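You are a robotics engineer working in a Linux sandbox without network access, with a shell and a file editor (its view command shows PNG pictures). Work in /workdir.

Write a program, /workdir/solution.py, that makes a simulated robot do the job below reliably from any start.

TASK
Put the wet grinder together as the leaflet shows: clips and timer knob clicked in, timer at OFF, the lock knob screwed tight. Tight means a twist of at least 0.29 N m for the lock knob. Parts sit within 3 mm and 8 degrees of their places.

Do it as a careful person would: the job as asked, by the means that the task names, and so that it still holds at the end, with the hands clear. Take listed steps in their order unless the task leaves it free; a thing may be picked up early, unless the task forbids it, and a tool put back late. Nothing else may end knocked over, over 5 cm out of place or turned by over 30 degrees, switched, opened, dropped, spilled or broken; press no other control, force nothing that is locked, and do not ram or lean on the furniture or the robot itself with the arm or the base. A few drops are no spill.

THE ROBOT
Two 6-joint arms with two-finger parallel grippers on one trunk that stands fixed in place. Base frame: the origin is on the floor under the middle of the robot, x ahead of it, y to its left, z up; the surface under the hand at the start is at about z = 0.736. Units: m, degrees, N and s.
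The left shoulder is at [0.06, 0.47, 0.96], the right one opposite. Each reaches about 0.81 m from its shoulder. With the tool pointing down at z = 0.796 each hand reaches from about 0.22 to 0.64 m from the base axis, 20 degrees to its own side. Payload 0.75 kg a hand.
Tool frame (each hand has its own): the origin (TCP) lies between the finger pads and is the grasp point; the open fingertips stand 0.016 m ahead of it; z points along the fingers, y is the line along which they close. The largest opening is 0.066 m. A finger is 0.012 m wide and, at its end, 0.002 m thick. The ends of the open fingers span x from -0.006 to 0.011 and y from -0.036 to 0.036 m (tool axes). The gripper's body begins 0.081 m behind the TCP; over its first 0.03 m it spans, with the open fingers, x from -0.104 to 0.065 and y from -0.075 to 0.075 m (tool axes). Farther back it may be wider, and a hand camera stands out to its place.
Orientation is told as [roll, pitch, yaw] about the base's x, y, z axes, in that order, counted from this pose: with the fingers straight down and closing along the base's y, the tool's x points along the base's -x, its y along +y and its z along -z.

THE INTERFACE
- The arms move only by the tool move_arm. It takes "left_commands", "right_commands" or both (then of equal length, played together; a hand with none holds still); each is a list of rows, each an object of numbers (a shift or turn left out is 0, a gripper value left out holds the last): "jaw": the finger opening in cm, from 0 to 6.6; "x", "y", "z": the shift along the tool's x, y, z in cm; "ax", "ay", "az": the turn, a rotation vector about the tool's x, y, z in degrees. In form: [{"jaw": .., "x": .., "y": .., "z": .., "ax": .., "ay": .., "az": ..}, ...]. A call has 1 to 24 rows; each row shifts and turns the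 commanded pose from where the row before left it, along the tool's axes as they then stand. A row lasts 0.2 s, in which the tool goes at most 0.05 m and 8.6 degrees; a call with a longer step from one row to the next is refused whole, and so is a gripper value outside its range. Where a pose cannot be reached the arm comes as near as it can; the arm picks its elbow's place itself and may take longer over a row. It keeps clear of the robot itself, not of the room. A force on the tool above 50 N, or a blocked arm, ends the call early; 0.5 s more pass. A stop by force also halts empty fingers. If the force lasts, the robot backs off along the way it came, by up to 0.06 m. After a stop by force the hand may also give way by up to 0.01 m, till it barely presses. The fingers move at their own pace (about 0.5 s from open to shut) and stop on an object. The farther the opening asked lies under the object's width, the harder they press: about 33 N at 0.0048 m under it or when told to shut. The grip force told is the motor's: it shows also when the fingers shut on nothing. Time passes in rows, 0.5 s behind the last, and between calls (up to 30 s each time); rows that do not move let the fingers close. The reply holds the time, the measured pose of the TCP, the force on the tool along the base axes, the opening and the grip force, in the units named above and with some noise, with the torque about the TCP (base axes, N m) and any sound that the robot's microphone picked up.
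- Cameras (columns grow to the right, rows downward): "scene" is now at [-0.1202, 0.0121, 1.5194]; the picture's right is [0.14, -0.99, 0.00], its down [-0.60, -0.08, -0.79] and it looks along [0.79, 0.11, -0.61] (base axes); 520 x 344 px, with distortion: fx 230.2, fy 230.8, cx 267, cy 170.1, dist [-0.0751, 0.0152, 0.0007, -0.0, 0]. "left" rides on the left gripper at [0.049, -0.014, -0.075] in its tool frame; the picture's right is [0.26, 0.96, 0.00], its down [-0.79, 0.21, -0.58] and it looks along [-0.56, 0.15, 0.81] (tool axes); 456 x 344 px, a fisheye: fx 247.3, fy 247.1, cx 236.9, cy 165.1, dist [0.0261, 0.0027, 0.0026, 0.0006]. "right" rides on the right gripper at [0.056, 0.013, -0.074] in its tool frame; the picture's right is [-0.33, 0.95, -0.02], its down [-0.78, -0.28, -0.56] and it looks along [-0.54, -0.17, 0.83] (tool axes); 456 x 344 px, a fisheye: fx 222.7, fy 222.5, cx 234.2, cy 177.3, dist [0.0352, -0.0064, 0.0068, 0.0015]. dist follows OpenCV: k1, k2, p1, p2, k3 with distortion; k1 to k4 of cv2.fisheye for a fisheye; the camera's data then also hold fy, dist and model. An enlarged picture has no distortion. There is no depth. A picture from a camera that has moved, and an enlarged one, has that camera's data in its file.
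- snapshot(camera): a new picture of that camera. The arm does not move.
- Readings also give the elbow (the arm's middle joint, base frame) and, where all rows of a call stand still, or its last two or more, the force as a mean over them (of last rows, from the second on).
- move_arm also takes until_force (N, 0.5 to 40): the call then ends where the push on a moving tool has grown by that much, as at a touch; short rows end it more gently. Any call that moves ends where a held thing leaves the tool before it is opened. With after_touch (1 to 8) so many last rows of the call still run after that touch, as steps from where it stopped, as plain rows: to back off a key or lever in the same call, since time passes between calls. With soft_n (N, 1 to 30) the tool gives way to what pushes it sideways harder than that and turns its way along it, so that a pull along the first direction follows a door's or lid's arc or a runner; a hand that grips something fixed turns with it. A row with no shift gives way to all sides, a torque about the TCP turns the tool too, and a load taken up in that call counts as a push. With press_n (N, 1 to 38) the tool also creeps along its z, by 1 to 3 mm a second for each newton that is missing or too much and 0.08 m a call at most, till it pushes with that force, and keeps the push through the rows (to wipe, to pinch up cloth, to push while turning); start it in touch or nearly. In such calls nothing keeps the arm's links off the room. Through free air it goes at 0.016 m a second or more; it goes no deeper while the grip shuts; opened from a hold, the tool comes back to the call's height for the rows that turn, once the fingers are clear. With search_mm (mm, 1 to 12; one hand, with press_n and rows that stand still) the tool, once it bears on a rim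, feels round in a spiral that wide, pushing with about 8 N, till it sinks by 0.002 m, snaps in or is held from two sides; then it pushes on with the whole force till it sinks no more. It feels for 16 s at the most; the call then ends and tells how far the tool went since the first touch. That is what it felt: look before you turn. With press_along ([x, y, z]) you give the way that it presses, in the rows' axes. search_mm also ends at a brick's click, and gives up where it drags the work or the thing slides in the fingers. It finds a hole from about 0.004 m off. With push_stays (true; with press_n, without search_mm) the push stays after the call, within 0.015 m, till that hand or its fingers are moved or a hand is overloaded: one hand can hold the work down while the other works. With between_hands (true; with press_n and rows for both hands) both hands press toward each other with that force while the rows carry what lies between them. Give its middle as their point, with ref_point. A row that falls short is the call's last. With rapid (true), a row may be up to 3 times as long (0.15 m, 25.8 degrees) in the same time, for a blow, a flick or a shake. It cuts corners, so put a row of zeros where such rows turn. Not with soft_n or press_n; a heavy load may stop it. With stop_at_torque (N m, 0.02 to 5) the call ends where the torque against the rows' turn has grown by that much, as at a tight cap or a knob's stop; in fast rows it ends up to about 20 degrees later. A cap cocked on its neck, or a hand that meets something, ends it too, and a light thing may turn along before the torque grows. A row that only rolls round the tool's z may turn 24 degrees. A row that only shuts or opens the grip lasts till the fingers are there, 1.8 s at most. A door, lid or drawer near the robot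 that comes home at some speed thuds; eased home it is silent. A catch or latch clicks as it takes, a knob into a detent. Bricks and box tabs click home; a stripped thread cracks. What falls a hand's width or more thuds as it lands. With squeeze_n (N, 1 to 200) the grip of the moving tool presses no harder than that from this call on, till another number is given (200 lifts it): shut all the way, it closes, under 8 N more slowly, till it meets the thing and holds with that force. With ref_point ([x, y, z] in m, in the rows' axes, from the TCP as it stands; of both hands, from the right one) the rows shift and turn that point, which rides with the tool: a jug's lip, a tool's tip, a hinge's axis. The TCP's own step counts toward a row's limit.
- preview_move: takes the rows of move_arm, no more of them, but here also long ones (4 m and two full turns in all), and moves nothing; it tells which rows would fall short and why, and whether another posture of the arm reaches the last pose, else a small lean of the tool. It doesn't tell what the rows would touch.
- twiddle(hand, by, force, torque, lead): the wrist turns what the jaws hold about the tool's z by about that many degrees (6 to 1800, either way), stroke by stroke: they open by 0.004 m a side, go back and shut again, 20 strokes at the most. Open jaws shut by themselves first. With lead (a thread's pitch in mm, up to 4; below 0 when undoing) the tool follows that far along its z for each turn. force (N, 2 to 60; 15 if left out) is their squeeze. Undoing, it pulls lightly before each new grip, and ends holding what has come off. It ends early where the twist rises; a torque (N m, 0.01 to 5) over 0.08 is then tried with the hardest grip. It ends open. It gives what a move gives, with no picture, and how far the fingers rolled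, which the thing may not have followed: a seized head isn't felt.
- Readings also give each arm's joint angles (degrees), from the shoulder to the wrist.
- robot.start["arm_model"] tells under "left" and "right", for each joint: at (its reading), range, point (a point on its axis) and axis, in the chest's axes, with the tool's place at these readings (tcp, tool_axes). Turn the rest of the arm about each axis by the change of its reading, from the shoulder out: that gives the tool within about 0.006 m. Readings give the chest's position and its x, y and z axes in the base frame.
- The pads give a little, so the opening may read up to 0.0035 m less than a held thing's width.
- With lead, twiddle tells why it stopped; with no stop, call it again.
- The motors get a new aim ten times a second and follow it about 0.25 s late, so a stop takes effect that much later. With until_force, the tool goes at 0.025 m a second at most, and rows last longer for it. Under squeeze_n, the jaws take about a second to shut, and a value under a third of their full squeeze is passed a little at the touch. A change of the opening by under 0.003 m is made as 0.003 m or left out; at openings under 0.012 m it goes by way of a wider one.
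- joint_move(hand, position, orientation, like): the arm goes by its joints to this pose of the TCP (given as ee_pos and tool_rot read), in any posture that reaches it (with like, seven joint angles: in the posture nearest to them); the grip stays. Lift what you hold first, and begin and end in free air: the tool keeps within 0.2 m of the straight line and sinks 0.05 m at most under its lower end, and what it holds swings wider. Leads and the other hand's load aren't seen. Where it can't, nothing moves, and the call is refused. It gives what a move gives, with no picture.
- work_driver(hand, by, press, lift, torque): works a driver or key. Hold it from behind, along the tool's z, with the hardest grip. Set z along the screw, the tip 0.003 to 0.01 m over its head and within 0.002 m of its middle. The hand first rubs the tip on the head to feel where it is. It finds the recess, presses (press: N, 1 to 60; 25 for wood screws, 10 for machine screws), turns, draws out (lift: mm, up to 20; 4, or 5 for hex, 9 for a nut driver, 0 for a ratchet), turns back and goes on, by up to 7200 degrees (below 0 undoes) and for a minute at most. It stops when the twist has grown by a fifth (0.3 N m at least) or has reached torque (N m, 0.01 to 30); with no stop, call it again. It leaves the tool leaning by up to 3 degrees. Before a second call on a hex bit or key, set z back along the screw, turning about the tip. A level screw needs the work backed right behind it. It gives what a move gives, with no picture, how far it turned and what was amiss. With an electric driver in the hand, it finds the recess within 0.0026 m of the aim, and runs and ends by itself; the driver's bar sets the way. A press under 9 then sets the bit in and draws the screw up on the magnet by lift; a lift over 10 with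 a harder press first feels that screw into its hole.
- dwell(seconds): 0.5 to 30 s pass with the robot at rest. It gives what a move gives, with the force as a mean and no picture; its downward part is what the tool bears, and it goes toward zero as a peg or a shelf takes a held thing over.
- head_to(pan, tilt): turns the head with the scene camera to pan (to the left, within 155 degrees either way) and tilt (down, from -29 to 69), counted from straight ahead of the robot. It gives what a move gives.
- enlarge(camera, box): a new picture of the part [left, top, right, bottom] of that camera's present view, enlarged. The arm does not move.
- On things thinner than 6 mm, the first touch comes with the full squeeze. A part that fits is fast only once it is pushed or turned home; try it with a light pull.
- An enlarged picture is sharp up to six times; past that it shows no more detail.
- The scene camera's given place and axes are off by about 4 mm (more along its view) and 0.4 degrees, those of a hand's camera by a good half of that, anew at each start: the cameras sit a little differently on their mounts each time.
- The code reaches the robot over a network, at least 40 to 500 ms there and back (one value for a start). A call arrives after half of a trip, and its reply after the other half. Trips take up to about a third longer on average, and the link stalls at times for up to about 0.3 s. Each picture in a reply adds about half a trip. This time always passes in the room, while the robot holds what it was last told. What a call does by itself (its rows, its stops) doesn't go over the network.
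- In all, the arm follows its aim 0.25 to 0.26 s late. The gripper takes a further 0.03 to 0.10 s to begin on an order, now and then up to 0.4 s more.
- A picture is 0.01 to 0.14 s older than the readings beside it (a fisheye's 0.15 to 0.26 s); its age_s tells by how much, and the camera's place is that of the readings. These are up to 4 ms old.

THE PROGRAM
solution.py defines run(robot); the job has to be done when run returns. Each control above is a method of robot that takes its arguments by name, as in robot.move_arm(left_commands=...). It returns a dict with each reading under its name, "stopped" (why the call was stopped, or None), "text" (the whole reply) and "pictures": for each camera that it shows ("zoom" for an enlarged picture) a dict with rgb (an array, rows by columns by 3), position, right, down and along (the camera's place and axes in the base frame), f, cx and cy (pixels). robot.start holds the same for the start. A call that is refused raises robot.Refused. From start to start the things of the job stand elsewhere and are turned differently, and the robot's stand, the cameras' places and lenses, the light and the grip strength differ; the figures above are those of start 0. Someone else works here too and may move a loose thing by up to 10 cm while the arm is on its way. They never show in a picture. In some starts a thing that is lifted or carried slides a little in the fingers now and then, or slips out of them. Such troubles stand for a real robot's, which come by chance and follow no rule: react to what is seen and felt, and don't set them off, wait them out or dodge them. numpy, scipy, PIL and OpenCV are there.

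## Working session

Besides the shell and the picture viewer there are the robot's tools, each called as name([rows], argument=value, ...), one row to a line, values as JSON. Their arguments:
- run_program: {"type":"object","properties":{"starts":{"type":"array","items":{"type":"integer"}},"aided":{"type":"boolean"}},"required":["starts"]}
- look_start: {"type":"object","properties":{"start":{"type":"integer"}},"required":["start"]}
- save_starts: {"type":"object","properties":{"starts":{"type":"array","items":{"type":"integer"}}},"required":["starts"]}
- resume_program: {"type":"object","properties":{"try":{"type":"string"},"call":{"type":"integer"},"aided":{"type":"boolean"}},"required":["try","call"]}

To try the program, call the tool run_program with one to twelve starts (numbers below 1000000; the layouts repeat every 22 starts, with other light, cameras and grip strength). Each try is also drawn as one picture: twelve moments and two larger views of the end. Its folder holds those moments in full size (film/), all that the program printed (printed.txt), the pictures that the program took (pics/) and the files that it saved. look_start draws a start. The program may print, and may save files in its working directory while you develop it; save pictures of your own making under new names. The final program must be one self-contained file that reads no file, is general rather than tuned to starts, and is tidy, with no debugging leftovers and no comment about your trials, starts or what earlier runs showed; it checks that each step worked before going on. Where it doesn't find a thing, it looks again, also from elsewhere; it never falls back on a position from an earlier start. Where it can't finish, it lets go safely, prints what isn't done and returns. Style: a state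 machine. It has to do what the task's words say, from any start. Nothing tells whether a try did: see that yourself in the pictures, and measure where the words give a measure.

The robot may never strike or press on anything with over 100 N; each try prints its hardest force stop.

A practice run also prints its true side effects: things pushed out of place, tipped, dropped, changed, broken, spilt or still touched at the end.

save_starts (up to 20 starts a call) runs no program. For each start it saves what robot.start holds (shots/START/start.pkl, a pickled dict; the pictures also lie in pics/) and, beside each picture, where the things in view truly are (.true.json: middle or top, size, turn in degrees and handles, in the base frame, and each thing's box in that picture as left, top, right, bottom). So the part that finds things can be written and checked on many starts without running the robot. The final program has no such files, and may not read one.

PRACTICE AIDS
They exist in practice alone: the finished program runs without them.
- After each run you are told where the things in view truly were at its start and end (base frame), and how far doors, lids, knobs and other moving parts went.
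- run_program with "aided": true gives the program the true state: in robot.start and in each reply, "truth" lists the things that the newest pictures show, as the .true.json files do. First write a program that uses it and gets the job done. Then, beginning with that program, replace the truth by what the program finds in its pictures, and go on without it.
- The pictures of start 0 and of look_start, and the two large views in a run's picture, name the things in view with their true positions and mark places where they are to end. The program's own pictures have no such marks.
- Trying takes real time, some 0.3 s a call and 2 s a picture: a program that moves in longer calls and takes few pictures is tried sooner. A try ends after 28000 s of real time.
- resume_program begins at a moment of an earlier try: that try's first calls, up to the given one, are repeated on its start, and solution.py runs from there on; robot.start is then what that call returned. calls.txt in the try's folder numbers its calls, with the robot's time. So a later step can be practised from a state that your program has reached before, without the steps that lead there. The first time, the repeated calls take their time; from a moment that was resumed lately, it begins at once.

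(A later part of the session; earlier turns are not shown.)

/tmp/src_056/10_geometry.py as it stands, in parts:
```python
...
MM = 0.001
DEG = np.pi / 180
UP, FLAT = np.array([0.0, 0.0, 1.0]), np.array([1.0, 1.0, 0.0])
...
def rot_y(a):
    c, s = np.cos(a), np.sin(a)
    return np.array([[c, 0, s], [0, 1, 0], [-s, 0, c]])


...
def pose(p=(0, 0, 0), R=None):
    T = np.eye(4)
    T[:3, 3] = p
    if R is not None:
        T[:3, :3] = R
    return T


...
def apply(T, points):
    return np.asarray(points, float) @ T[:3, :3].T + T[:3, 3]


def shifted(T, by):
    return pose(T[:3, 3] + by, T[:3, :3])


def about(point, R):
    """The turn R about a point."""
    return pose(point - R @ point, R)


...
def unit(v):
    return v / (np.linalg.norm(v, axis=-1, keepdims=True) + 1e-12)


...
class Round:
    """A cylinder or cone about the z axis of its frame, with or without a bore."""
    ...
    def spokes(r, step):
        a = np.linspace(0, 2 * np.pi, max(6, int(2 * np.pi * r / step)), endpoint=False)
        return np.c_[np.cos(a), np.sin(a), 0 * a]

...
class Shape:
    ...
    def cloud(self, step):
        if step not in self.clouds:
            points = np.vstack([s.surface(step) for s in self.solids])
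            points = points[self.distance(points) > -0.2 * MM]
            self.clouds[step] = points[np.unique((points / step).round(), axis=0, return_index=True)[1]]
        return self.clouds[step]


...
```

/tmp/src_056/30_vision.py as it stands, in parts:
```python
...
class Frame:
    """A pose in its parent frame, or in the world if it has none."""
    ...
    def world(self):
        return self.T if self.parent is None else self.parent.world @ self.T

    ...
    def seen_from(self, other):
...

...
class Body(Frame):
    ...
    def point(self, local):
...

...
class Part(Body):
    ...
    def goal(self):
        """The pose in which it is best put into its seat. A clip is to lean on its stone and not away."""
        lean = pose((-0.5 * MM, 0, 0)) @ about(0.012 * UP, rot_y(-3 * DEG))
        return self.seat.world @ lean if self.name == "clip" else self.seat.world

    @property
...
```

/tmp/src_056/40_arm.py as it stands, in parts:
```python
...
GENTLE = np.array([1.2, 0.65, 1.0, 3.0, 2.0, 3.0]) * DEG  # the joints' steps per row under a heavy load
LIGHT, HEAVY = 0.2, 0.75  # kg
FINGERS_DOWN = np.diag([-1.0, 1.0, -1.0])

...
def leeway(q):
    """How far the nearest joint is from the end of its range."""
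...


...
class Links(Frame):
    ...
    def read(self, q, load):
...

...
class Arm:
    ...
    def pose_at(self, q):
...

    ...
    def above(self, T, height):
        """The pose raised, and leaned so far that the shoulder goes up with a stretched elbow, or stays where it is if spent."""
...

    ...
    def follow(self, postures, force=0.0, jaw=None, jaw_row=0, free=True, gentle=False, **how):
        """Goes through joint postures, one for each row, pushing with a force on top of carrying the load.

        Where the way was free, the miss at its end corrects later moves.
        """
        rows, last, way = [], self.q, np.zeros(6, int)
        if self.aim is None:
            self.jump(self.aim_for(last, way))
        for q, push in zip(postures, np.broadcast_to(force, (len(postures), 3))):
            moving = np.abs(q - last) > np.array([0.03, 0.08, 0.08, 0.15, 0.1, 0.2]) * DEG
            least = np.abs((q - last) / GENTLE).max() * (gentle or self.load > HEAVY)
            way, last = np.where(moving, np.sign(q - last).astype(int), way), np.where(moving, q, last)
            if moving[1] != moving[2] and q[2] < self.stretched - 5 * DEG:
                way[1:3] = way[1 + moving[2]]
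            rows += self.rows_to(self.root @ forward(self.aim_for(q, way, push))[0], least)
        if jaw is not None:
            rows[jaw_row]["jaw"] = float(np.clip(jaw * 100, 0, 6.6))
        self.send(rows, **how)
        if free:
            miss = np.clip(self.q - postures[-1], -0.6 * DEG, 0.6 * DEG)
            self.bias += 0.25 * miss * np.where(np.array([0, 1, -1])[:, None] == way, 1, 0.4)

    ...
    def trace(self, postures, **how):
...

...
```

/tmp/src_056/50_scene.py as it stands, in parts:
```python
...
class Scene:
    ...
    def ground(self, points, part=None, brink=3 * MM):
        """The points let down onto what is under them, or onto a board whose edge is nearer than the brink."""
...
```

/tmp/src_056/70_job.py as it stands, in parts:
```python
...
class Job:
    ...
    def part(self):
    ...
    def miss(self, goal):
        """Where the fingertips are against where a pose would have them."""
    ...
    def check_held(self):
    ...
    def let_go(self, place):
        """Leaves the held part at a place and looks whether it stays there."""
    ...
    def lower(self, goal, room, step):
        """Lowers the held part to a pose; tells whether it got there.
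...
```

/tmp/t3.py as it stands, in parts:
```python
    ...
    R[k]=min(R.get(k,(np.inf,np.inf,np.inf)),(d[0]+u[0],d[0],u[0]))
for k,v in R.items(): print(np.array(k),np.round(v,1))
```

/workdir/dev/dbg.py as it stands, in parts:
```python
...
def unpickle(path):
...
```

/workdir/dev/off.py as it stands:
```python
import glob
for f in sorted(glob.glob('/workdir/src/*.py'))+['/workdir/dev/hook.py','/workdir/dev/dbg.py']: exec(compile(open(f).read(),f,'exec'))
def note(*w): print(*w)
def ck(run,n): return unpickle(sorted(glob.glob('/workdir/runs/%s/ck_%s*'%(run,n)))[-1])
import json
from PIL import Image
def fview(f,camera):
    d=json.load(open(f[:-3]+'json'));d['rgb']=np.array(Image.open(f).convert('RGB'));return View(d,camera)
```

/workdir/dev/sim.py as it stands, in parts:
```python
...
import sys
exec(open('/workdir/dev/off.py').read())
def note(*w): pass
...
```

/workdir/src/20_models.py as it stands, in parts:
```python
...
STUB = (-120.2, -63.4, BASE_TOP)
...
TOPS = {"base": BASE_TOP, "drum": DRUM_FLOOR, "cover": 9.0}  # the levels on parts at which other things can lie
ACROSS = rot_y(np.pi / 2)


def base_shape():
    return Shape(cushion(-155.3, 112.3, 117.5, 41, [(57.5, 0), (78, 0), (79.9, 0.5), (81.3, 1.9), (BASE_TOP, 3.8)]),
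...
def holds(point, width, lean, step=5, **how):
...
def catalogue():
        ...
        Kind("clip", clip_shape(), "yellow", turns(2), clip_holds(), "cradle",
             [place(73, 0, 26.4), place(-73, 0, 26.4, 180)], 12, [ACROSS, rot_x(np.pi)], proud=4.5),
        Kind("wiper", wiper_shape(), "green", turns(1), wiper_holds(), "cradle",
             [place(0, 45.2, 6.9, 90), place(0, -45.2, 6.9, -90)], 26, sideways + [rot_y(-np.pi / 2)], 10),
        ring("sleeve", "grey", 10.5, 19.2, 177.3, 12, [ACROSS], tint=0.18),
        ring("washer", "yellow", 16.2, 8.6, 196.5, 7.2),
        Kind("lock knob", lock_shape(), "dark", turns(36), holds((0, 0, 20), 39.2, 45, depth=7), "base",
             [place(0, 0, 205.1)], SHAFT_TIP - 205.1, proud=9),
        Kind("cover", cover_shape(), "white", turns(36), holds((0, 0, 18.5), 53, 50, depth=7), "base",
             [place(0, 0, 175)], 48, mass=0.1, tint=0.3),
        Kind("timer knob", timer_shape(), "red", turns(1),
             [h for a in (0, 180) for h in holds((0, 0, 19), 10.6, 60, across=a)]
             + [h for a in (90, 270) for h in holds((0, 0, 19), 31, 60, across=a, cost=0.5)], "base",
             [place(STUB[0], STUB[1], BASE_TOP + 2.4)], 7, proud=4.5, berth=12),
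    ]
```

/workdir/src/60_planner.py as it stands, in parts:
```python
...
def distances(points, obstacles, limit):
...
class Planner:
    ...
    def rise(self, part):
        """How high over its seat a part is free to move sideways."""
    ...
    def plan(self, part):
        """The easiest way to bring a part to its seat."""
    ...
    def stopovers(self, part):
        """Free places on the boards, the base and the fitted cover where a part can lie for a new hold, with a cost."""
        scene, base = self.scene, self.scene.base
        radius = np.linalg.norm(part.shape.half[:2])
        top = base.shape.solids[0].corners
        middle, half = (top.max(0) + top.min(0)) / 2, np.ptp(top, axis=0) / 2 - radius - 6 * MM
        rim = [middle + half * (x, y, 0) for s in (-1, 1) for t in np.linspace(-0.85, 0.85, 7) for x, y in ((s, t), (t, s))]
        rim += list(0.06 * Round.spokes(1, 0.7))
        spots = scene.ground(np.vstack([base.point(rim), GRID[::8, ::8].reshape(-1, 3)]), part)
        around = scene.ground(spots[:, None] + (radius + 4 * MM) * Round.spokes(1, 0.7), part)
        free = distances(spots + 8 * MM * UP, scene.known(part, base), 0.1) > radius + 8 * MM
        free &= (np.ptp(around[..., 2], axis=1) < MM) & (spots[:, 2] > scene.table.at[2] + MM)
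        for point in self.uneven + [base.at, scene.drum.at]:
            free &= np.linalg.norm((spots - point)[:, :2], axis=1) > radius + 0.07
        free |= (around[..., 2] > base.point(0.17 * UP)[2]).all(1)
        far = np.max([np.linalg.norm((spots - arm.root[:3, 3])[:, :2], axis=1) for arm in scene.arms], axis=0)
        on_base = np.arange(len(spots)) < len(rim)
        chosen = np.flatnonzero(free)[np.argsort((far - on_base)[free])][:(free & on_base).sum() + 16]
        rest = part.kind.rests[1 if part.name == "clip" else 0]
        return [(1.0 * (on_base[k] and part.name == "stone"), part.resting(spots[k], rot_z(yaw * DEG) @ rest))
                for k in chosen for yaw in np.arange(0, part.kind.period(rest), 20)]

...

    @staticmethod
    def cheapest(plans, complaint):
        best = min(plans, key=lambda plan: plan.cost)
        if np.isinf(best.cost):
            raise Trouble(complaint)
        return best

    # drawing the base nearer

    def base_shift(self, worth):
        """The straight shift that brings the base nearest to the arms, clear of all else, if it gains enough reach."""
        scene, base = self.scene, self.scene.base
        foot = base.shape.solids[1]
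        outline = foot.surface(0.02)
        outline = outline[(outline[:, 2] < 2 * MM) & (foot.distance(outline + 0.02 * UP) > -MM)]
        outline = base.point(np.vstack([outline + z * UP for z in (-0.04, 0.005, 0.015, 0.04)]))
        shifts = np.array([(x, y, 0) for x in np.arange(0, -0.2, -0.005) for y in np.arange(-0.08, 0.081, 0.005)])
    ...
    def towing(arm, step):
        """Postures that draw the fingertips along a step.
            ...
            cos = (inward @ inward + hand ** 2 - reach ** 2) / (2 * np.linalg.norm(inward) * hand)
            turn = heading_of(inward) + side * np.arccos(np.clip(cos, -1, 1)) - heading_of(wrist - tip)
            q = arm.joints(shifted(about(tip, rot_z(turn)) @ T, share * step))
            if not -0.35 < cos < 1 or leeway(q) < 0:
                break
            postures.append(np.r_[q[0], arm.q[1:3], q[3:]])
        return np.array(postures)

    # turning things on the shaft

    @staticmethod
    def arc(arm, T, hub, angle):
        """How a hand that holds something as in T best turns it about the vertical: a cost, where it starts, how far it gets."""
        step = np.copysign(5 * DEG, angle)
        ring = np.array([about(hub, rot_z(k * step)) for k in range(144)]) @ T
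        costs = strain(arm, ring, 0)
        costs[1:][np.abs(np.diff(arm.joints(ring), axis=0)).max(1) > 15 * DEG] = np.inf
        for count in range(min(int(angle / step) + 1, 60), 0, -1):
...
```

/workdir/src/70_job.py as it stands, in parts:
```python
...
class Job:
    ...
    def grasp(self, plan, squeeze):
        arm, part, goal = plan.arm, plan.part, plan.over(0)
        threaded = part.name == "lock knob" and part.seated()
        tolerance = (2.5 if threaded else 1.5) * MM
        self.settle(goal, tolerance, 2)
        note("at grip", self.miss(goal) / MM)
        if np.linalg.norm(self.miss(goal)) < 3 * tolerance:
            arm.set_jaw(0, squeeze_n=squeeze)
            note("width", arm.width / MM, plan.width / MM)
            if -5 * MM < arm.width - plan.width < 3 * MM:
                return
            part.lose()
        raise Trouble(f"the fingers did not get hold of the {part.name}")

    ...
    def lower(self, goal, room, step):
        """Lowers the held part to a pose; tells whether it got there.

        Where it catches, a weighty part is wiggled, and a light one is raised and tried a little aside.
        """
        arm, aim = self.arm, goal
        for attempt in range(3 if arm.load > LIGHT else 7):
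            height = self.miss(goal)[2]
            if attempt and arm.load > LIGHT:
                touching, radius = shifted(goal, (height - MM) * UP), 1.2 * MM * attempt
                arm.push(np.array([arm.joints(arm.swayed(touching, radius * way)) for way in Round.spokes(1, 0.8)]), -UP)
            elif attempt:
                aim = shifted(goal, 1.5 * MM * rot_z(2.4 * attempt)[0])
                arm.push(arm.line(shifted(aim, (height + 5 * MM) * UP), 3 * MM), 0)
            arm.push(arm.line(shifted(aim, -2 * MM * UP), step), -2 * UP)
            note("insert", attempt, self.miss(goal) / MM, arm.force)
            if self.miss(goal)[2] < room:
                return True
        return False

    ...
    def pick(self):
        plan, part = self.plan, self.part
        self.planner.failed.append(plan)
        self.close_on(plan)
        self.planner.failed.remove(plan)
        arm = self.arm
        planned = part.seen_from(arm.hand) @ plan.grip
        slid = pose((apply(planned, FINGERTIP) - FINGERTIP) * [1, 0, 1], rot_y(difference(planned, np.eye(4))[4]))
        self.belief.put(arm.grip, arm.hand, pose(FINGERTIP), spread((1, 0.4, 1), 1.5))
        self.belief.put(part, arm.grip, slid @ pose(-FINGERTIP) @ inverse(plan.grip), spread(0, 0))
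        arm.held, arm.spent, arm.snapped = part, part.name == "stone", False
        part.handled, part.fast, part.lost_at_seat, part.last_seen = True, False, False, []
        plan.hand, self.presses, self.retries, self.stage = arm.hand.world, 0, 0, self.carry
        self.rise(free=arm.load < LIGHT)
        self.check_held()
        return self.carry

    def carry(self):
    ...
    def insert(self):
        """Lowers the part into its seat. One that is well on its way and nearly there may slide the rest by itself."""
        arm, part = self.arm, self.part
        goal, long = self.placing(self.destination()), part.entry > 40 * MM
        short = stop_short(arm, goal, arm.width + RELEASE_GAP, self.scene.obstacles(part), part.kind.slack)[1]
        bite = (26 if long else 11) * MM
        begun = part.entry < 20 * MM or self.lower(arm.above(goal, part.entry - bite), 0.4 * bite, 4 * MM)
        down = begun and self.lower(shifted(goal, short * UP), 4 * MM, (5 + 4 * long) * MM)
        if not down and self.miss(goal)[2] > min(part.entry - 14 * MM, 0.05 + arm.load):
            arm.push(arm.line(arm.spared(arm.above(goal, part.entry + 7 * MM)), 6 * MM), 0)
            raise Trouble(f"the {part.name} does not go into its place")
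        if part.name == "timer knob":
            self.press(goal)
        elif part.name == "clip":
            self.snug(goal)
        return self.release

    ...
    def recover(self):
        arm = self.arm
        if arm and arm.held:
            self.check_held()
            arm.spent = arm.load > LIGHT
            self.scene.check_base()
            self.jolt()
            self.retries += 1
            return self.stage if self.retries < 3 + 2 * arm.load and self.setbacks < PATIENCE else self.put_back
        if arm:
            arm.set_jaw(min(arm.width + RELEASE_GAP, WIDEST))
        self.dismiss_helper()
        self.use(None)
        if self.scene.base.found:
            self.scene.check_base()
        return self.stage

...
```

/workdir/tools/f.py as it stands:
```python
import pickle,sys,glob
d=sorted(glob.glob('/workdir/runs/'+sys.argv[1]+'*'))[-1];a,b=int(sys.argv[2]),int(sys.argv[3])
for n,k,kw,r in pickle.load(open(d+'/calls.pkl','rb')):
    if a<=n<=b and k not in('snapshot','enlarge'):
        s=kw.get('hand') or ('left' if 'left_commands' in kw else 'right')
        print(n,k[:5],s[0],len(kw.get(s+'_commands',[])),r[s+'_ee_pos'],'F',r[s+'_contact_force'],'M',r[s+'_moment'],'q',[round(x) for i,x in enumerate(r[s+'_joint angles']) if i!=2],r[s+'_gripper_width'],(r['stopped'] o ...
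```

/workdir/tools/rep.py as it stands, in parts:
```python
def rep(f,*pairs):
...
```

```bash
cd /workdir && PYTHONPATH=tools python - <<'E'
from rep import *
rep('src/60_planner.py',
"GRID[::8, ::8].reshape(-1, 3)]), part)\n        around = scene.ground(spots[:, None] + (radius + 4 * MM) * Round.spokes(1, 0.7), part)\n",
"GRID[::3, ::3].reshape(-1, 3)]), part)\n        foot = radius * (0.65 if part.name == \"stone\" else 1) + 4 * MM\n        around = scene.ground(spots[:, None] + foot * Round.spokes(1, 0.7), part, -3 * MM)\n",
"""        chosen = np.flatnonzero(free)[np.argsort((far - on_base)[free])][:(free & on_base).sum() + 16]
""",
"""        chosen, free = list(np.flatnonzero(free & on_base)), free & ~on_base
        for _ in range(16):
            if free.any():
                chosen.append(np.where(free, far, np.inf).argmin())
                free &= np.linalg.norm(spots - spots[chosen[-1]], axis=1) > 0.03
""")
E
sed -i 's/^for k,v in R.items()/for k,v in list(R.items())[:6]/' /tmp/t3.py; python /tmp/t3.py 056_start15 244_choose | tail -6;  python dev/sim.py 15; grep -E "look|==" runs/056_start15/log.txt | awk '$1>=120 && $1<=181' | cut -c1-110 | head -60
```

```text
[0.29 0.03 0.85] [7.5 1.3 6.2]
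[ 0.35 -0.08  0.78] [9.9 2.5 7.3]
[ 0.35 -0.11  0.78] [11.7  1.4 10.3]
[ 0.35 -0.15  0.78] [18.4  1.2 17.3]
[0.28 0.2  0.85] [11.7  5.5  6.2]
[ 0.35 -0.18  0.78] [23.5  3.2 20.3]
15 D [0.495, 0.703] coup:r1.9/45 drum:l0.2/13 coll:r4.1/40 ?cradle ston:r11.3/21>(11s) ston:l4.1/20(8s) ston:r13.9/30>(6s) ston:l4.5/20(4s) clip:r8.0/0>(14s) clip:l2.0/58 clip:r7.0/0> clip:l1.5/62 turnl45 wipe:r2.4/30 wipe:r5.1/5> wipe:l0.1/0 ?sleeve wash:r2.0/45 lock:r2.3/45 cove:l1.2/38 time:r0.3/15
120 230s   look 4 base:0.61/109 coll:0.83/76 
120 230s == choose collar cpu 37 mem 484
120 230s == tick_off collar cpu 37 mem 484
120 230s == choose cradle cpu 37 mem 484
120 230s == find cradle cpu 37 mem 484
124 240s   look 3 base:0.76/186 
132 250s   look 6 base:0.72/151 wipe:0.37/23 
133 250s == choose cradle cpu 44 mem 484
133 250s == pick cradle cpu 46 mem 484
138 266s   look 7 base:0.95/42 crad:0.62/743 ston:0.37/189 
142 273s == recover cradle cpu 47 mem 484
147 282s   look 3 base:0.78/186 
147 282s == choose cradle cpu 47 mem 484
147 282s == pick cradle cpu 49 mem 484
150 290s   look 8 base:0.91/22 crad:0.68/734 
154 297s == carry cradle cpu 49 mem 484
157 310s == align cradle cpu 50 mem 484
158 310s   look 6 base:0.88/65 crad:0.06/1242 cove:0.18/85 
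158 310s   look 6 base:0.88/66 crad:-0.05/1223 cove:0.18/82 
158 310s == put_back cradle cpu 52 mem 484
166 332s   look 8 base:0.95/36 crad:0.03/756 
166 332s   look 8 base:0.95/36 crad:0.04/600 
168 335s   look 8 base:0.96/55 crad:0.04/777 
168 335s   look 8 base:0.96/55 crad:0.01/611 
168 335s == choose cradle cpu 56 mem 484
168 335s == find cradle cpu 56 mem 484
172 344s   look 3 base:0.77/186 
179 354s   look 7 base:0.89/13 
181 354s == choose cradle cpu 64 mem 484
181 354s == pick cradle cpu 65 mem 484
```

```bash
cd /workdir && PYTHONPATH=tools python - <<'E'
from rep import *
rep('src/60_planner.py',
"""        free |= (around""",
"""        free &= np.linalg.norm(spots - base.point(MM * np.array(STUB)), axis=1) > radius + 8 * MM
        free |= (around""",
"(1.0 * (on_base[k] and part.name == \"stone\")","(6.0 * (on_base[k] and part.name == \"stone\")")
E
cd runs/056_start15 && python ../../tools/mont.py /tmp/m.jpg 2 0.8 v150.jpg v158.jpg v166.jpg v196.jpg; cd ../..; python tools/f.py 056_start15 151 166 | cut -c1-150
```

```text
151 move_ r 5 [0.6378, -0.1335, 0.8553] F [-6.9, 0.0, -5.8] M [0.17, -0.2, -0.28] q [18, 68, 30, 51, 69, 87] 0.0397 
152 move_ r 5 [0.6371, -0.1351, 0.8166] F [5.0, 1.9, 4.3] M [-0.11, 0.18, 0.33] q [17, 68, 38, 56, 62, 77] 0.0397 
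153 move_ r 1 [0.6373, -0.1352, 0.8163] F [20.9, 6.1, 5.0] M [-1.34, 0.36, 0.47] q [17, 68, 39, 56, 62, 76] 0.0275 
154 move_ r 4 [0.6358, -0.1367, 0.844] F [-0.1, 0.5, -11.1] M [0.11, -0.19, -0.34] q [17, 64, 39, 55, 64, 79] 0.0259 
155 move_ r 24 [0.526, -0.0477, 1.0842] F [0.9, -0.5, 3.4] M [-0.26, 0.48, 0.15] q [37, 38, 35, 18, 74, 6] 0.0251 
156 move_ r 24 [0.3921, 0.1089, 1.0689] F [0.7, 3.1, 4.3] M [-0.29, 0.45, -0.26] q [68, 38, 45, -33, 54, -129] 0.024 
157 move_ r 4 [0.3898, 0.114, 0.9934] F [0.3, 4.3, 3.4] M [-0.32, 0.34, -0.24] q [68, 41, 54, -37, 48, -126] 0.024 
159 move_ r 24 [0.5129, -0.0276, 1.081] F [-3.1, -3.6, -11.2] M [0.09, -0.3, -0.08] q [41, 38, 36, 12, 72, -12] 0.024 
160 move_ r 24 [0.6368, -0.1374, 0.9264] F [5.2, 0.3, 2.9] M [-0.35, 0.2, 0.25] q [17, 60, 32, 51, 71, 88] 0.024 
161 move_ r 4 [0.6381, -0.136, 0.8358] F [-2.1, -1.1, 3.4] M [-0.25, 0.19, 0.38] q [17, 66, 38, 55, 64, 79] 0.024 
162 move_ r 5 [0.6408, -0.1333, 0.8343] F [7.2, 0.0, 11.3] M [0.14, 0.24, 0.44] q [17, 66, 38, 58, 62, 76] 0.024 
163 move_ r 2 [0.6406, -0.1334, 0.8341] F [27.6, 8.4, -4.0] M [-0.02, 0.11, 0.33] q [17, 66, 39, 58, 62, 75] 0.024 
164 move_ r 1 [0.6405, -0.1335, 0.8338] F [-1.0, 0.1, -1.5] M [-0.13, -0.05, -0.03] q [17, 66, 39, 58, 62, 75] 0.0329 
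165 move_ r 4 [0.6411, -0.1343, 0.8707] F [10.3, 3.2, -7.2] M [0.12, -0.2, -0.32] q [17, 62, 39, 56, 64, 78] 0.0329 
```

View /tmp/m.jpg

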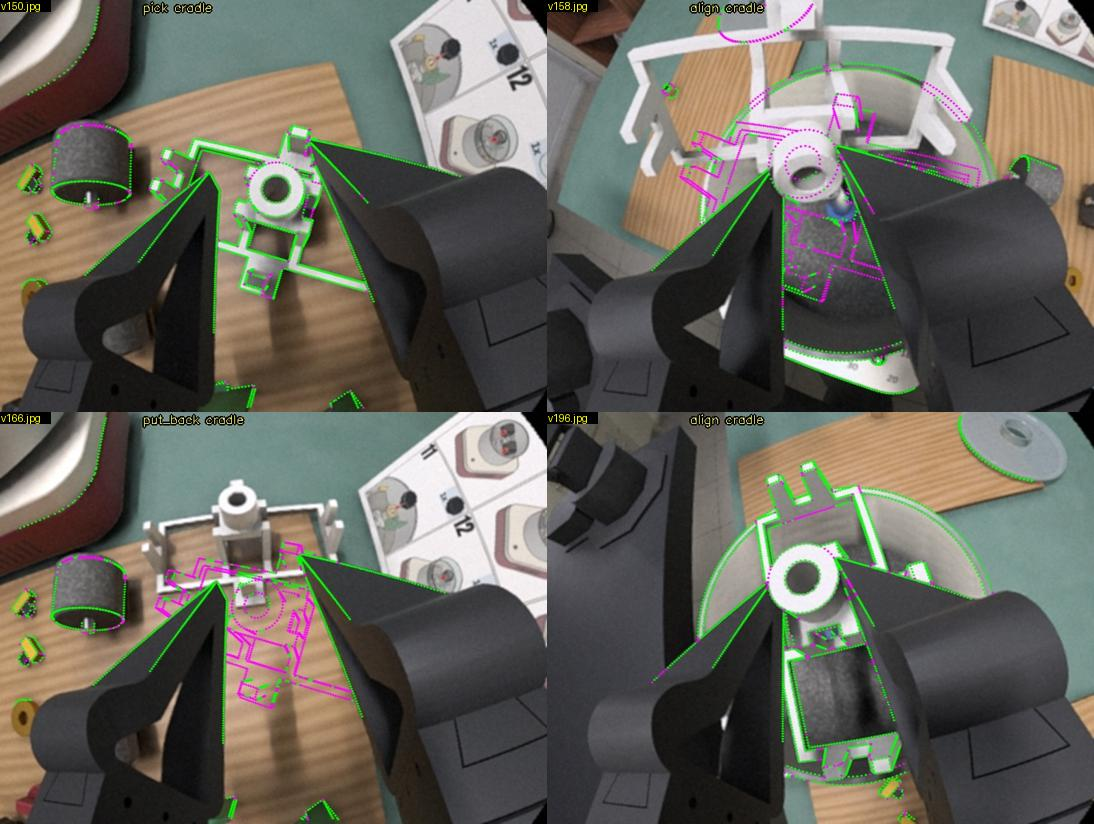

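```bash
cd /workdir && python - <<'E'
import glob,collections,numpy as np
D=collections.defaultdict(list)
for f in glob.glob('runs/04[2358]_*/log.txt')+glob.glob('runs/05[67]_*/log.txt'):
    for l in open(f):
        w=l.split()
        if w[2]=='==': st=w[3]+' '+w[4]
        if w[2]=='width': D[st if st.startswith('pick') else st.split()[0]].append((round(float(w[3])-float(w[4]),1),f[5:16].replace('_start','-').strip('/'),w[0]))
for k,v in D.items():
    v.sort();print(k,len(v),'med',v[len(v)//2][0],'low',[x[0] for x in v[:3]],'high',v[-4:])
E
grep -vE "^\S+ \S+   look" runs/057_start20/log.txt | awk '$1>156 && $1<215' | cut -c1-120 | grep -v "== "; python tools/f.py 057_start20 166 178 | cut -c1-150
```

```text
pull_base 77 med 0.0 low [-0.1, -0.1, -0.1] high [(0.2, '042-3', '92'), (0.2, '043-3', '65'), (0.2, '043-3', '85'), (0.2, '056-12', '41')]
pick coupling 46 med -1.6 low [-2.8, -2.8, -2.8] high [(-0.3, '057-17', '86'), (-0.2, '045-30', '56'), (-0.2, '056-14', '58'), (-0.2, '057-19', '53')]
pick drum 51 med -1.2 low [-2.1, -2.0, -2.0] high [(-0.9, '057-20', '73'), (-0.8, '042-2', '77'), (-0.7, '048-28', '75'), (-0.7, '057-17', '106')]
pick collar 42 med -1.3 low [-2.0, -1.9, -1.9] high [(-1.0, '045-30', '97'), (-1.0, '048-24', '104'), (-1.0, '048-28', '101'), (-1.0, '057-21', '95')]
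pick cradle 45 med -1.4 low [-2.2, -1.9, -1.8] high [(-0.8, '042-0', '138'), (-0.8, '043-22', '190'), (-0.4, '056-15', '188'), (2.0, '056-15', '153')]
turn_cradle 163 med -1.3 low [-2.1, -2.1, -2.1] high [(-0.7, '056-15', '253'), (-0.7, '056-16', '388'), (-0.6, '045-30', '140'), (-0.6, '045-30', '175')]
pick stone 87 med -0.8 low [-1.8, -1.6, -1.6] high [(-0.3, '043-8', '165'), (-0.3, '043-8', '207'), (-0.1, '056-15', '262'), (0.2, '056-16', '153')]
pick clip 174 med -1.0 low [-1.2, -1.2, -1.2] high [(-0.8, '045-30', '253'), (-0.8, '045-30', '270'), (-0.7, '042-7', '272'), (-0.7, '043-7', '198')]
pick wiper 75 med -0.9 low [-1.1, -1.1, -1.1] high [(-0.7, '042-1', '546'), (-0.2, '048-45', '322'), (-0.1, '056-16', '398'), (0.0, '057-19', '309')]
pick sleeve 33 med -1.3 low [-20.2, -1.8, -1.7] high [(-1.0, '056-16', '427'), (-0.9, '042-4', '407'), (-0.9, '043-3', '586'), (-0.9, '048-45', '371')]
pick washer 40 med -1.2 low [-21.4, -20.4, -2.3] high [(-0.7, '045-33', '394'), (-0.7, '048-45', '389'), (-0.6, '048-27', '401'), (-0.5, '042-1', '635')]
pick lock 36 med -0.5 low [-32.0, -0.8, -0.7] high [(-0.3, '056-12', '377'), (-0.2, '042-6', '378'), (-0.2, '056-16', '457'), (-0.1, '057-17', '501')]
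screw 811 med -0.2 low [-0.9, -0.9, -0.8] high [(0.3, '056-14', '458'), (0.3, '056-14', '477'), (0.3, '056-14', '483'), (0.3, '056-14', '500')]
pick cover 40 med 0.9 low [0.2, 0.3, 0.4] high [(1.4, '043-7', '524'), (1.5, '042-6', '485'), (1.5, '042-6', '500'), (1.6, '048-31', '426')]
pick timer 41 med -0.2 low [-0.4, -0.4, -0.3] high [(0.6, '056-13', '528'), (0.7, '048-45', '572'), (0.8, '056-14', '553'), (0.9, '042-1', '1532')]
157 346s turned -46.3
157 346s plan stone right 3.6 20.2 False 0.0
163 364s at grip [-0.4, -0.6, -1.7]
164 366s width 52.6 54.2
168 376s align [-0.7, 0.4, -54.8, -1.1, 1.0, -0.0] [0.5, 0.1, -1.2, 0.1, 0.1, 0.2]
170 379s align [1.1, 2.1, 9.9, 0.1, -0.1, 0.1] [0.5, 0.0, -1.4, 0.1, -0.0, 0.2]
174 389s insert 0 [1.3, 1.3, 9.8] [10.7, 11.9, 21.4]
176 393s insert 1 [1.7, 1.4, 9.5] [8.2, 9.7, 21.1]
178 397s insert 2 [3.0, 0.0, 9.9] [22.8, 24.3, 6.0]
179 399s TROUBLE the stone does not go into its place
181 399s align [-0.7, -2.7, -12.6, -0.8, 0.6, 4.0] [0.7, 0.0, -1.4, 0.1, -0.1, 0.3]
183 404s align [-1.3, 1.0, 3.8, -0.3, -0.2, -0.2] [0.6, 0.0, -1.4, 0.0, -0.2, 0.3]
187 414s insert 0 [1.7, 0.8, 9.3] [11.2, 12.3, 19.9]
189 418s insert 1 [1.8, 1.0, 9.2] [-5.0, -5.4, 13.3]
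191 422s insert 2 [2.4, 0.7, 9.0] [15.3, 14.2, 20.2]
192 423s TROUBLE the stone does not go into its place
194 423s align [-0.643, -0.164, -0.334, -0.45, 0.247, 0.762] [0.6, 0.0, -1.4, -0.0, -0.4, 0.3]
195 428s insert 0 [1.2, 0.6, 9.1] [10.5, 10.7, 21.7]
197 432s insert 1 [1.1, 0.2, 9.4] [1.7, 1.0, 1.2]
199 436s insert 2 [2.9, 0.0, 9.1] [10.7, 12.4, 21.7]
200 438s TROUBLE the stone does not go into its place
202 438s align [-0.8, -1.4, -1.5, -0.3, 0.4, 0.4] [0.6, 0.0, -1.4, -0.0, -0.7, 0.3]
206 448s insert 0 [1.3, 1.6, 9.3] [12.3, 14.6, 21.1]
208 452s insert 1 [1.6, 1.1, 9.1] [-7.7, -8.5, 9.9]
210 456s insert 2 [-0.3, -0.6, -5.0] [5.7, 5.1, 4.8]
211 458s insert 0 [0.9, 0.8, -0.1] [25.0, 27.3, 0.0]
166 move_ r 24 [0.4423, -0.0372, 0.9751] F [4.6, 4.6, 5.8] M [-0.31, 0.3, 0.04] q [48, 49, 29, 2, 96, -10] 0.0526 
167 move_ r 2 [0.441, -0.0379, 0.9676] F [26.5, 29.0, 5.7] M [-0.32, 0.24, 0.04] q [48, 48, 32, 2, 95, -10] 0.0526 
169 move_ r 6 [0.4397, -0.0391, 0.9035] F [11.7, 13.1, 3.8] M [-0.33, 0.26, -0.02] q [48, 48, 44, 2, 85, -10] 0.0526 
171 move_ r 7 [0.4397, -0.0357, 0.917] F [6.4, 5.4, 5.4] M [-0.25, 0.36, 0.04] q [48, 48, 41, 2, 87, -10] 0.0526 
172 move_ r 5 [0.441, -0.0358, 0.9155] F [-4.7, -5.6, 2.1] M [-0.29, 0.3, 0.02] q [48, 49, 40, 2, 87, -10] 0.0526 
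173 move_ r 4 [0.4411, -0.0367, 0.9139] F [-3.7, -3.6, 0.3] M [-0.02, 0.04, -0.01] q [48, 50, 40, 2, 88, -10] 0.0526 
174 move_ r 7 [0.4419, -0.036, 0.9051] F [10.7, 11.9, 21.4] M [-0.03, 0.16, 0.0] q [48, 49, 42, 2, 85, -10] 0.0526 
175 move_ r 7 [0.4417, -0.0358, 0.9056] F [-3.0, -3.0, 4.6] M [-0.07, 0.24, 0.05] q [48, 50, 40, 2, 87, -10] 0.0526 
176 move_ r 5 [0.4422, -0.036, 0.9048] F [8.2, 9.7, 21.1] M [-0.08, 0.03, 0.04] q [48, 49, 43, 2, 85, -10] 0.0526 
177 move_ r 7 [0.4426, -0.0369, 0.9054] F [-21.8, -22.8, -4.4] M [0.04, 0.1, -0.01] q [48, 50, 41, 1, 87, -10] 0.0526 
178 move_ r 5 [0.4435, -0.0374, 0.9051] F [22.8, 24.3, 6.0] M [-0.37, 0.25, 0.02] q [48, 49, 43, 2, 85, -10] 0.0526 
```

```bash
cd /workdir && cat > /tmp/t4.py <<'E'
exec(open('/workdir/dev/off.py').read())
O=[]
for f in sorted(sum([glob.glob('/workdir/runs/%s_start*/ck_*insert_stone*'%r) for r in('043','045','048','056','057')],[])):
    d=os.path.dirname(f);n=int(os.path.basename(f).split('_')[1]);J=unpickle(f)
    l=[l for l in open(d+'/log.txt') if int(l.split()[0])>n and l.split()[2]=='insert']
    if not l: continue
    m=np.array(eval(l[0].split('insert 0 ')[1].split('] ')[0]+']'))@J.part.seat.world[:3,:3]
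    O.append((round(m[0],1),round(m[1],1),round(m[2]),J.arm.side[0],d[-11:].replace('_start','-').strip('/')))
print(len(O));print('caught',[' '.join(map(str,o)) for o in sorted(O) if o[2]>4]);print('ok x',' '.join(str(o[0]) for o in sorted(O) if o[2]<=4))
E
python /tmp/t4.py; grep -h "seated stone" runs/04[358]*/log.txt runs/05[67]*/log.txt | awk '{gsub(/[\[,]/,"",$6); printf "%.1f ",$6}'
```

```text
71
caught ['-2.0 0.2 10 r 043-11', '-2.0 0.5 9 r 057-20', '-1.8 0.5 10 r 057-20', '-1.5 1.2 9 r 057-20', '-1.1 0.8 8 r 056-12', '-1.1 0.8 9 r 057-20', '-0.3 1.6 6 r 048-28', '-0.2 0.6 8 r 048-24', '1.1 -1.1 6 r 043-22']
ok x -0.9 -0.8 -0.4 -0.3 -0.3 -0.3 -0.2 -0.2 -0.2 -0.1 0.0 0.1 0.2 0.3 0.4 0.4 0.4 0.4 0.4 0.4 0.4 0.5 0.5 0.6 0.7 0.7 0.7 0.8 0.8 0.8 0.8 0.9 0.9 0.9 0.9 0.9 0.9 1.0 1.0 1.0 1.1 1.1 1.1 1.1 1.1 1.1 1.2 1.2 1.2 1.3 1.4 1.4 1.4 1.4 1.4 1.5 1.7 1.9 1.9 2.1 2.4 2.5
1.0 1.7 0.7 0.1 -0.4 -0.3 -0.7 -0.2 -1.7 -2.3 2.9 -2.6 1.1 0.9 0.0 -1.8 -0.5 0.9 0.7 -1.8 1.3 0.5 -1.7 -0.2 0.0 -1.0 0.2 0.3 -1.1 -0.6 -1.3 1.0 0.9 -1.0 2.1 0.3 -0.3 -0.4 -0.5 3.5 1.1 1.9 0.0 0.1 -0.7 -0.8 0.2 1.1 -0.9 0.7 -0.1 2.9 0.2 -1.2 2.8 -0.8 -2.0 -1.1 -0.4 -0.8 3.3 1.5 -0.6 -1.3 1.7 -0.5 0.6 
```

```bash
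cd /workdir && head -30 src/10_geometry.py; PYTHONPATH=tools python - <<'E'
from rep import *
rep('src/30_vision.py',
'''        """The pose in which it is best put into its seat. A clip is to lean on its stone and not away."""
        lean = pose((-0.5 * MM, 0, 0)) @ about(0.012 * UP, rot_y(-3 * DEG))
        return self.seat.world @ lean if self.name == "clip" else self.seat.world
''',
'''        """The pose in which it is best put into its seat."""
        return self.seat.world @ ALLOWANCES.get(self.name, np.eye(4))
''')
rep('src/20_models.py',
'''ACROSS = rot_y(np.pi / 2)
''',
'''ACROSS = rot_y(np.pi / 2)
ALLOWANCES = {"stone": pose((MM, 0, 0)),  # its axle has to pass the cradle's hub
              "clip": pose((-0.5 * MM, 0, 0)) @ about(0.012 * UP, rot_y(-3 * DEG))}  # it is to lean on its stone and not away
''',
"holds((0, 0, 18.5), 53, 50, depth=7)","holds((0, 0, 18.5), 54.3, 50, depth=7)")
rep('src/40_arm.py',
"LIGHT, HEAVY = 0.2, 0.75  # kg\n",
"SLIGHT, LIGHT, HEAVY = 0.05, 0.2, 0.75  # kg\nFAR_OUT = 58 * DEG  # beyond this angle the shoulder lifts little more than the arm itself\n",
"            least = np.abs((q - last) / GENTLE).max() * (gentle or self.load > HEAVY)\n",
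"            least = np.abs((q - last) / GENTLE).max() * (gentle or self.load > (SLIGHT if q[1] > FAR_OUT else HEAVY))\n")
rep('src/60_planner.py',
"    # drawing the base nearer\n","    # drawing things nearer\n",
'''    # turning things on the shaft
''',
'''    def skimming(self, arm):
        """Postures in which the elbow raises the held part a little, it is towed nearer as far as there is room, and set down."""
        part, obstacles, bend = arm.held, self.scene.obstacles(arm.held), np.eye(6)[2] * DEG
        points = np.vstack([apply(part.seen_from(arm.hand), part.cloud()), arm.cloud(arm.width)[0][::3]])

        def room(q):
            return distances(apply(arm.pose_at(q), points), obstacles, 10 * MM).min()

        way = [arm.q - bend, arm.q - 2.5 * bend]
        for q in self.towing(arm, 0.1 * unit((arm.shoulder.at - part.at) * FLAT)):
            if room(q - 2.5 * bend) < 5 * MM:
                break
            way.append(q - 2.5 * bend)
        while room(way[-1]) > 0 and leeway(way[-1]) > -3 * DEG:
            way.append(way[-1] + 0.4 * bend)
        return np.array(way)

    # turning things on the shaft
''')
rep('src/70_job.py',
"if -5 * MM < arm.width - plan.width < 3 * MM:","if -5 * MM < arm.width - plan.width < (1.5 + 0.3 * self.setbacks) * MM:",
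"""                touching, radius = shifted(goal, (height - MM) * UP), 1.2 * MM * attempt
""",
"""                aim = shifted(aim, -0.6 * np.clip(self.miss(goal) * FLAT, -3 * MM, 3 * MM))
                touching, radius = shifted(aim, (height - MM) * UP), 1.2 * MM * attempt
""",
"""        bite = (26 if long else 11) * MM
        begun = part.entry < 20 * MM or self.lower(arm.above(goal, part.entry - bite), 0.4 * bite, 4 * MM)
        down = begun and self.lower(shifted(goal, short * UP), 4 * MM, (5 + 4 * long) * MM)
        if not down and self.miss(goal)[2] > min(part.entry - 14 * MM, 0.05 + arm.load):
""",
"""        bites = [bite * MM for bite in ((26, 50) if long else (11,)) if part.entry > 1.8 * bite * MM]
        begun = all(self.lower(arm.above(goal, part.entry - bite), min(0.4 * bite, 14 * MM), 4 * MM) for bite in bites)
        down = begun and self.lower(shifted(goal, short * UP), 4 * MM, (5 + 4 * long) * MM)
        if not (down or begun and self.miss(goal)[2] < min(part.entry - 14 * MM, 0.05 + arm.load)):
""",
"""        part.handled, part.fast, part.lost_at_seat, part.last_seen = True, False, False, []
        plan.hand, self.presses, self.retries, self.stage = arm.hand.world, 0, 0, self.carry
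        self.rise(free=arm.load < LIGHT)
        self.check_held()
        return self.carry
""",
'''        too_far = part.name == "cover" and not part.handled and arm.q[1] > FAR_OUT + 5 * DEG
        part.handled, part.fast, part.lost_at_seat, part.last_seen = True, False, False, []
        plan.hand, self.presses, self.retries, self.stage = arm.hand.world, 0, 0, self.carry
        if too_far:
            return self.draw_near
        self.rise(free=arm.load < LIGHT)
        self.check_held()
        return self.carry

    def draw_near(self):
        """Draws a part that is too far out for the shoulder to lift it nearer, where it is taken anew."""
        table = self.scene.table
        self.arm.trace(self.planner.skimming(self.arm), free=False)
        self.let_go(Frame(self.part.seen_from(table), table))
        return self.choose
''',
"""            self.retries += 1
""",
"""            self.retries += 1
            if self.retries in (2, 4) and arm.q[1] > FAR_OUT and self.stage != self.align:
                return self.draw_near
""")
E
grep -n "gentle" src/70_job.py; ls runs/057_start18 | grep cover | head -3
```

```text
import contextlib
import copy
import re
from operator import itemgetter

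import cv2
import numpy as np
from scipy.spatial import ConvexHull
from scipy.spatial.transform import Rotation

MM = 0.001
DEG = np.pi / 180
UP, FLAT = np.array([0.0, 0.0, 1.0]), np.array([1.0, 1.0, 0.0])
first = itemgetter(0)


# ---------------------------------------------------------------- poses

def rot_x(a):
    c, s = np.cos(a), np.sin(a)
    return np.array([[1, 0, 0], [0, c, -s], [0, s, c]])


def rot_y(a):
    c, s = np.cos(a), np.sin(a)
    return np.array([[c, 0, s], [0, 1, 0], [-s, 0, c]])


def rot_z(a):
    c, s = np.cos(a), np.sin(a)
310:            arm.push(way, 12 * unit(step) + extra + max(extra @ unit(step), 0) * UP, gentle=True)
ck_101_recover_drum.pkl
ck_104_recover_drum.pkl
ck_165_recover_drum.pkl
```

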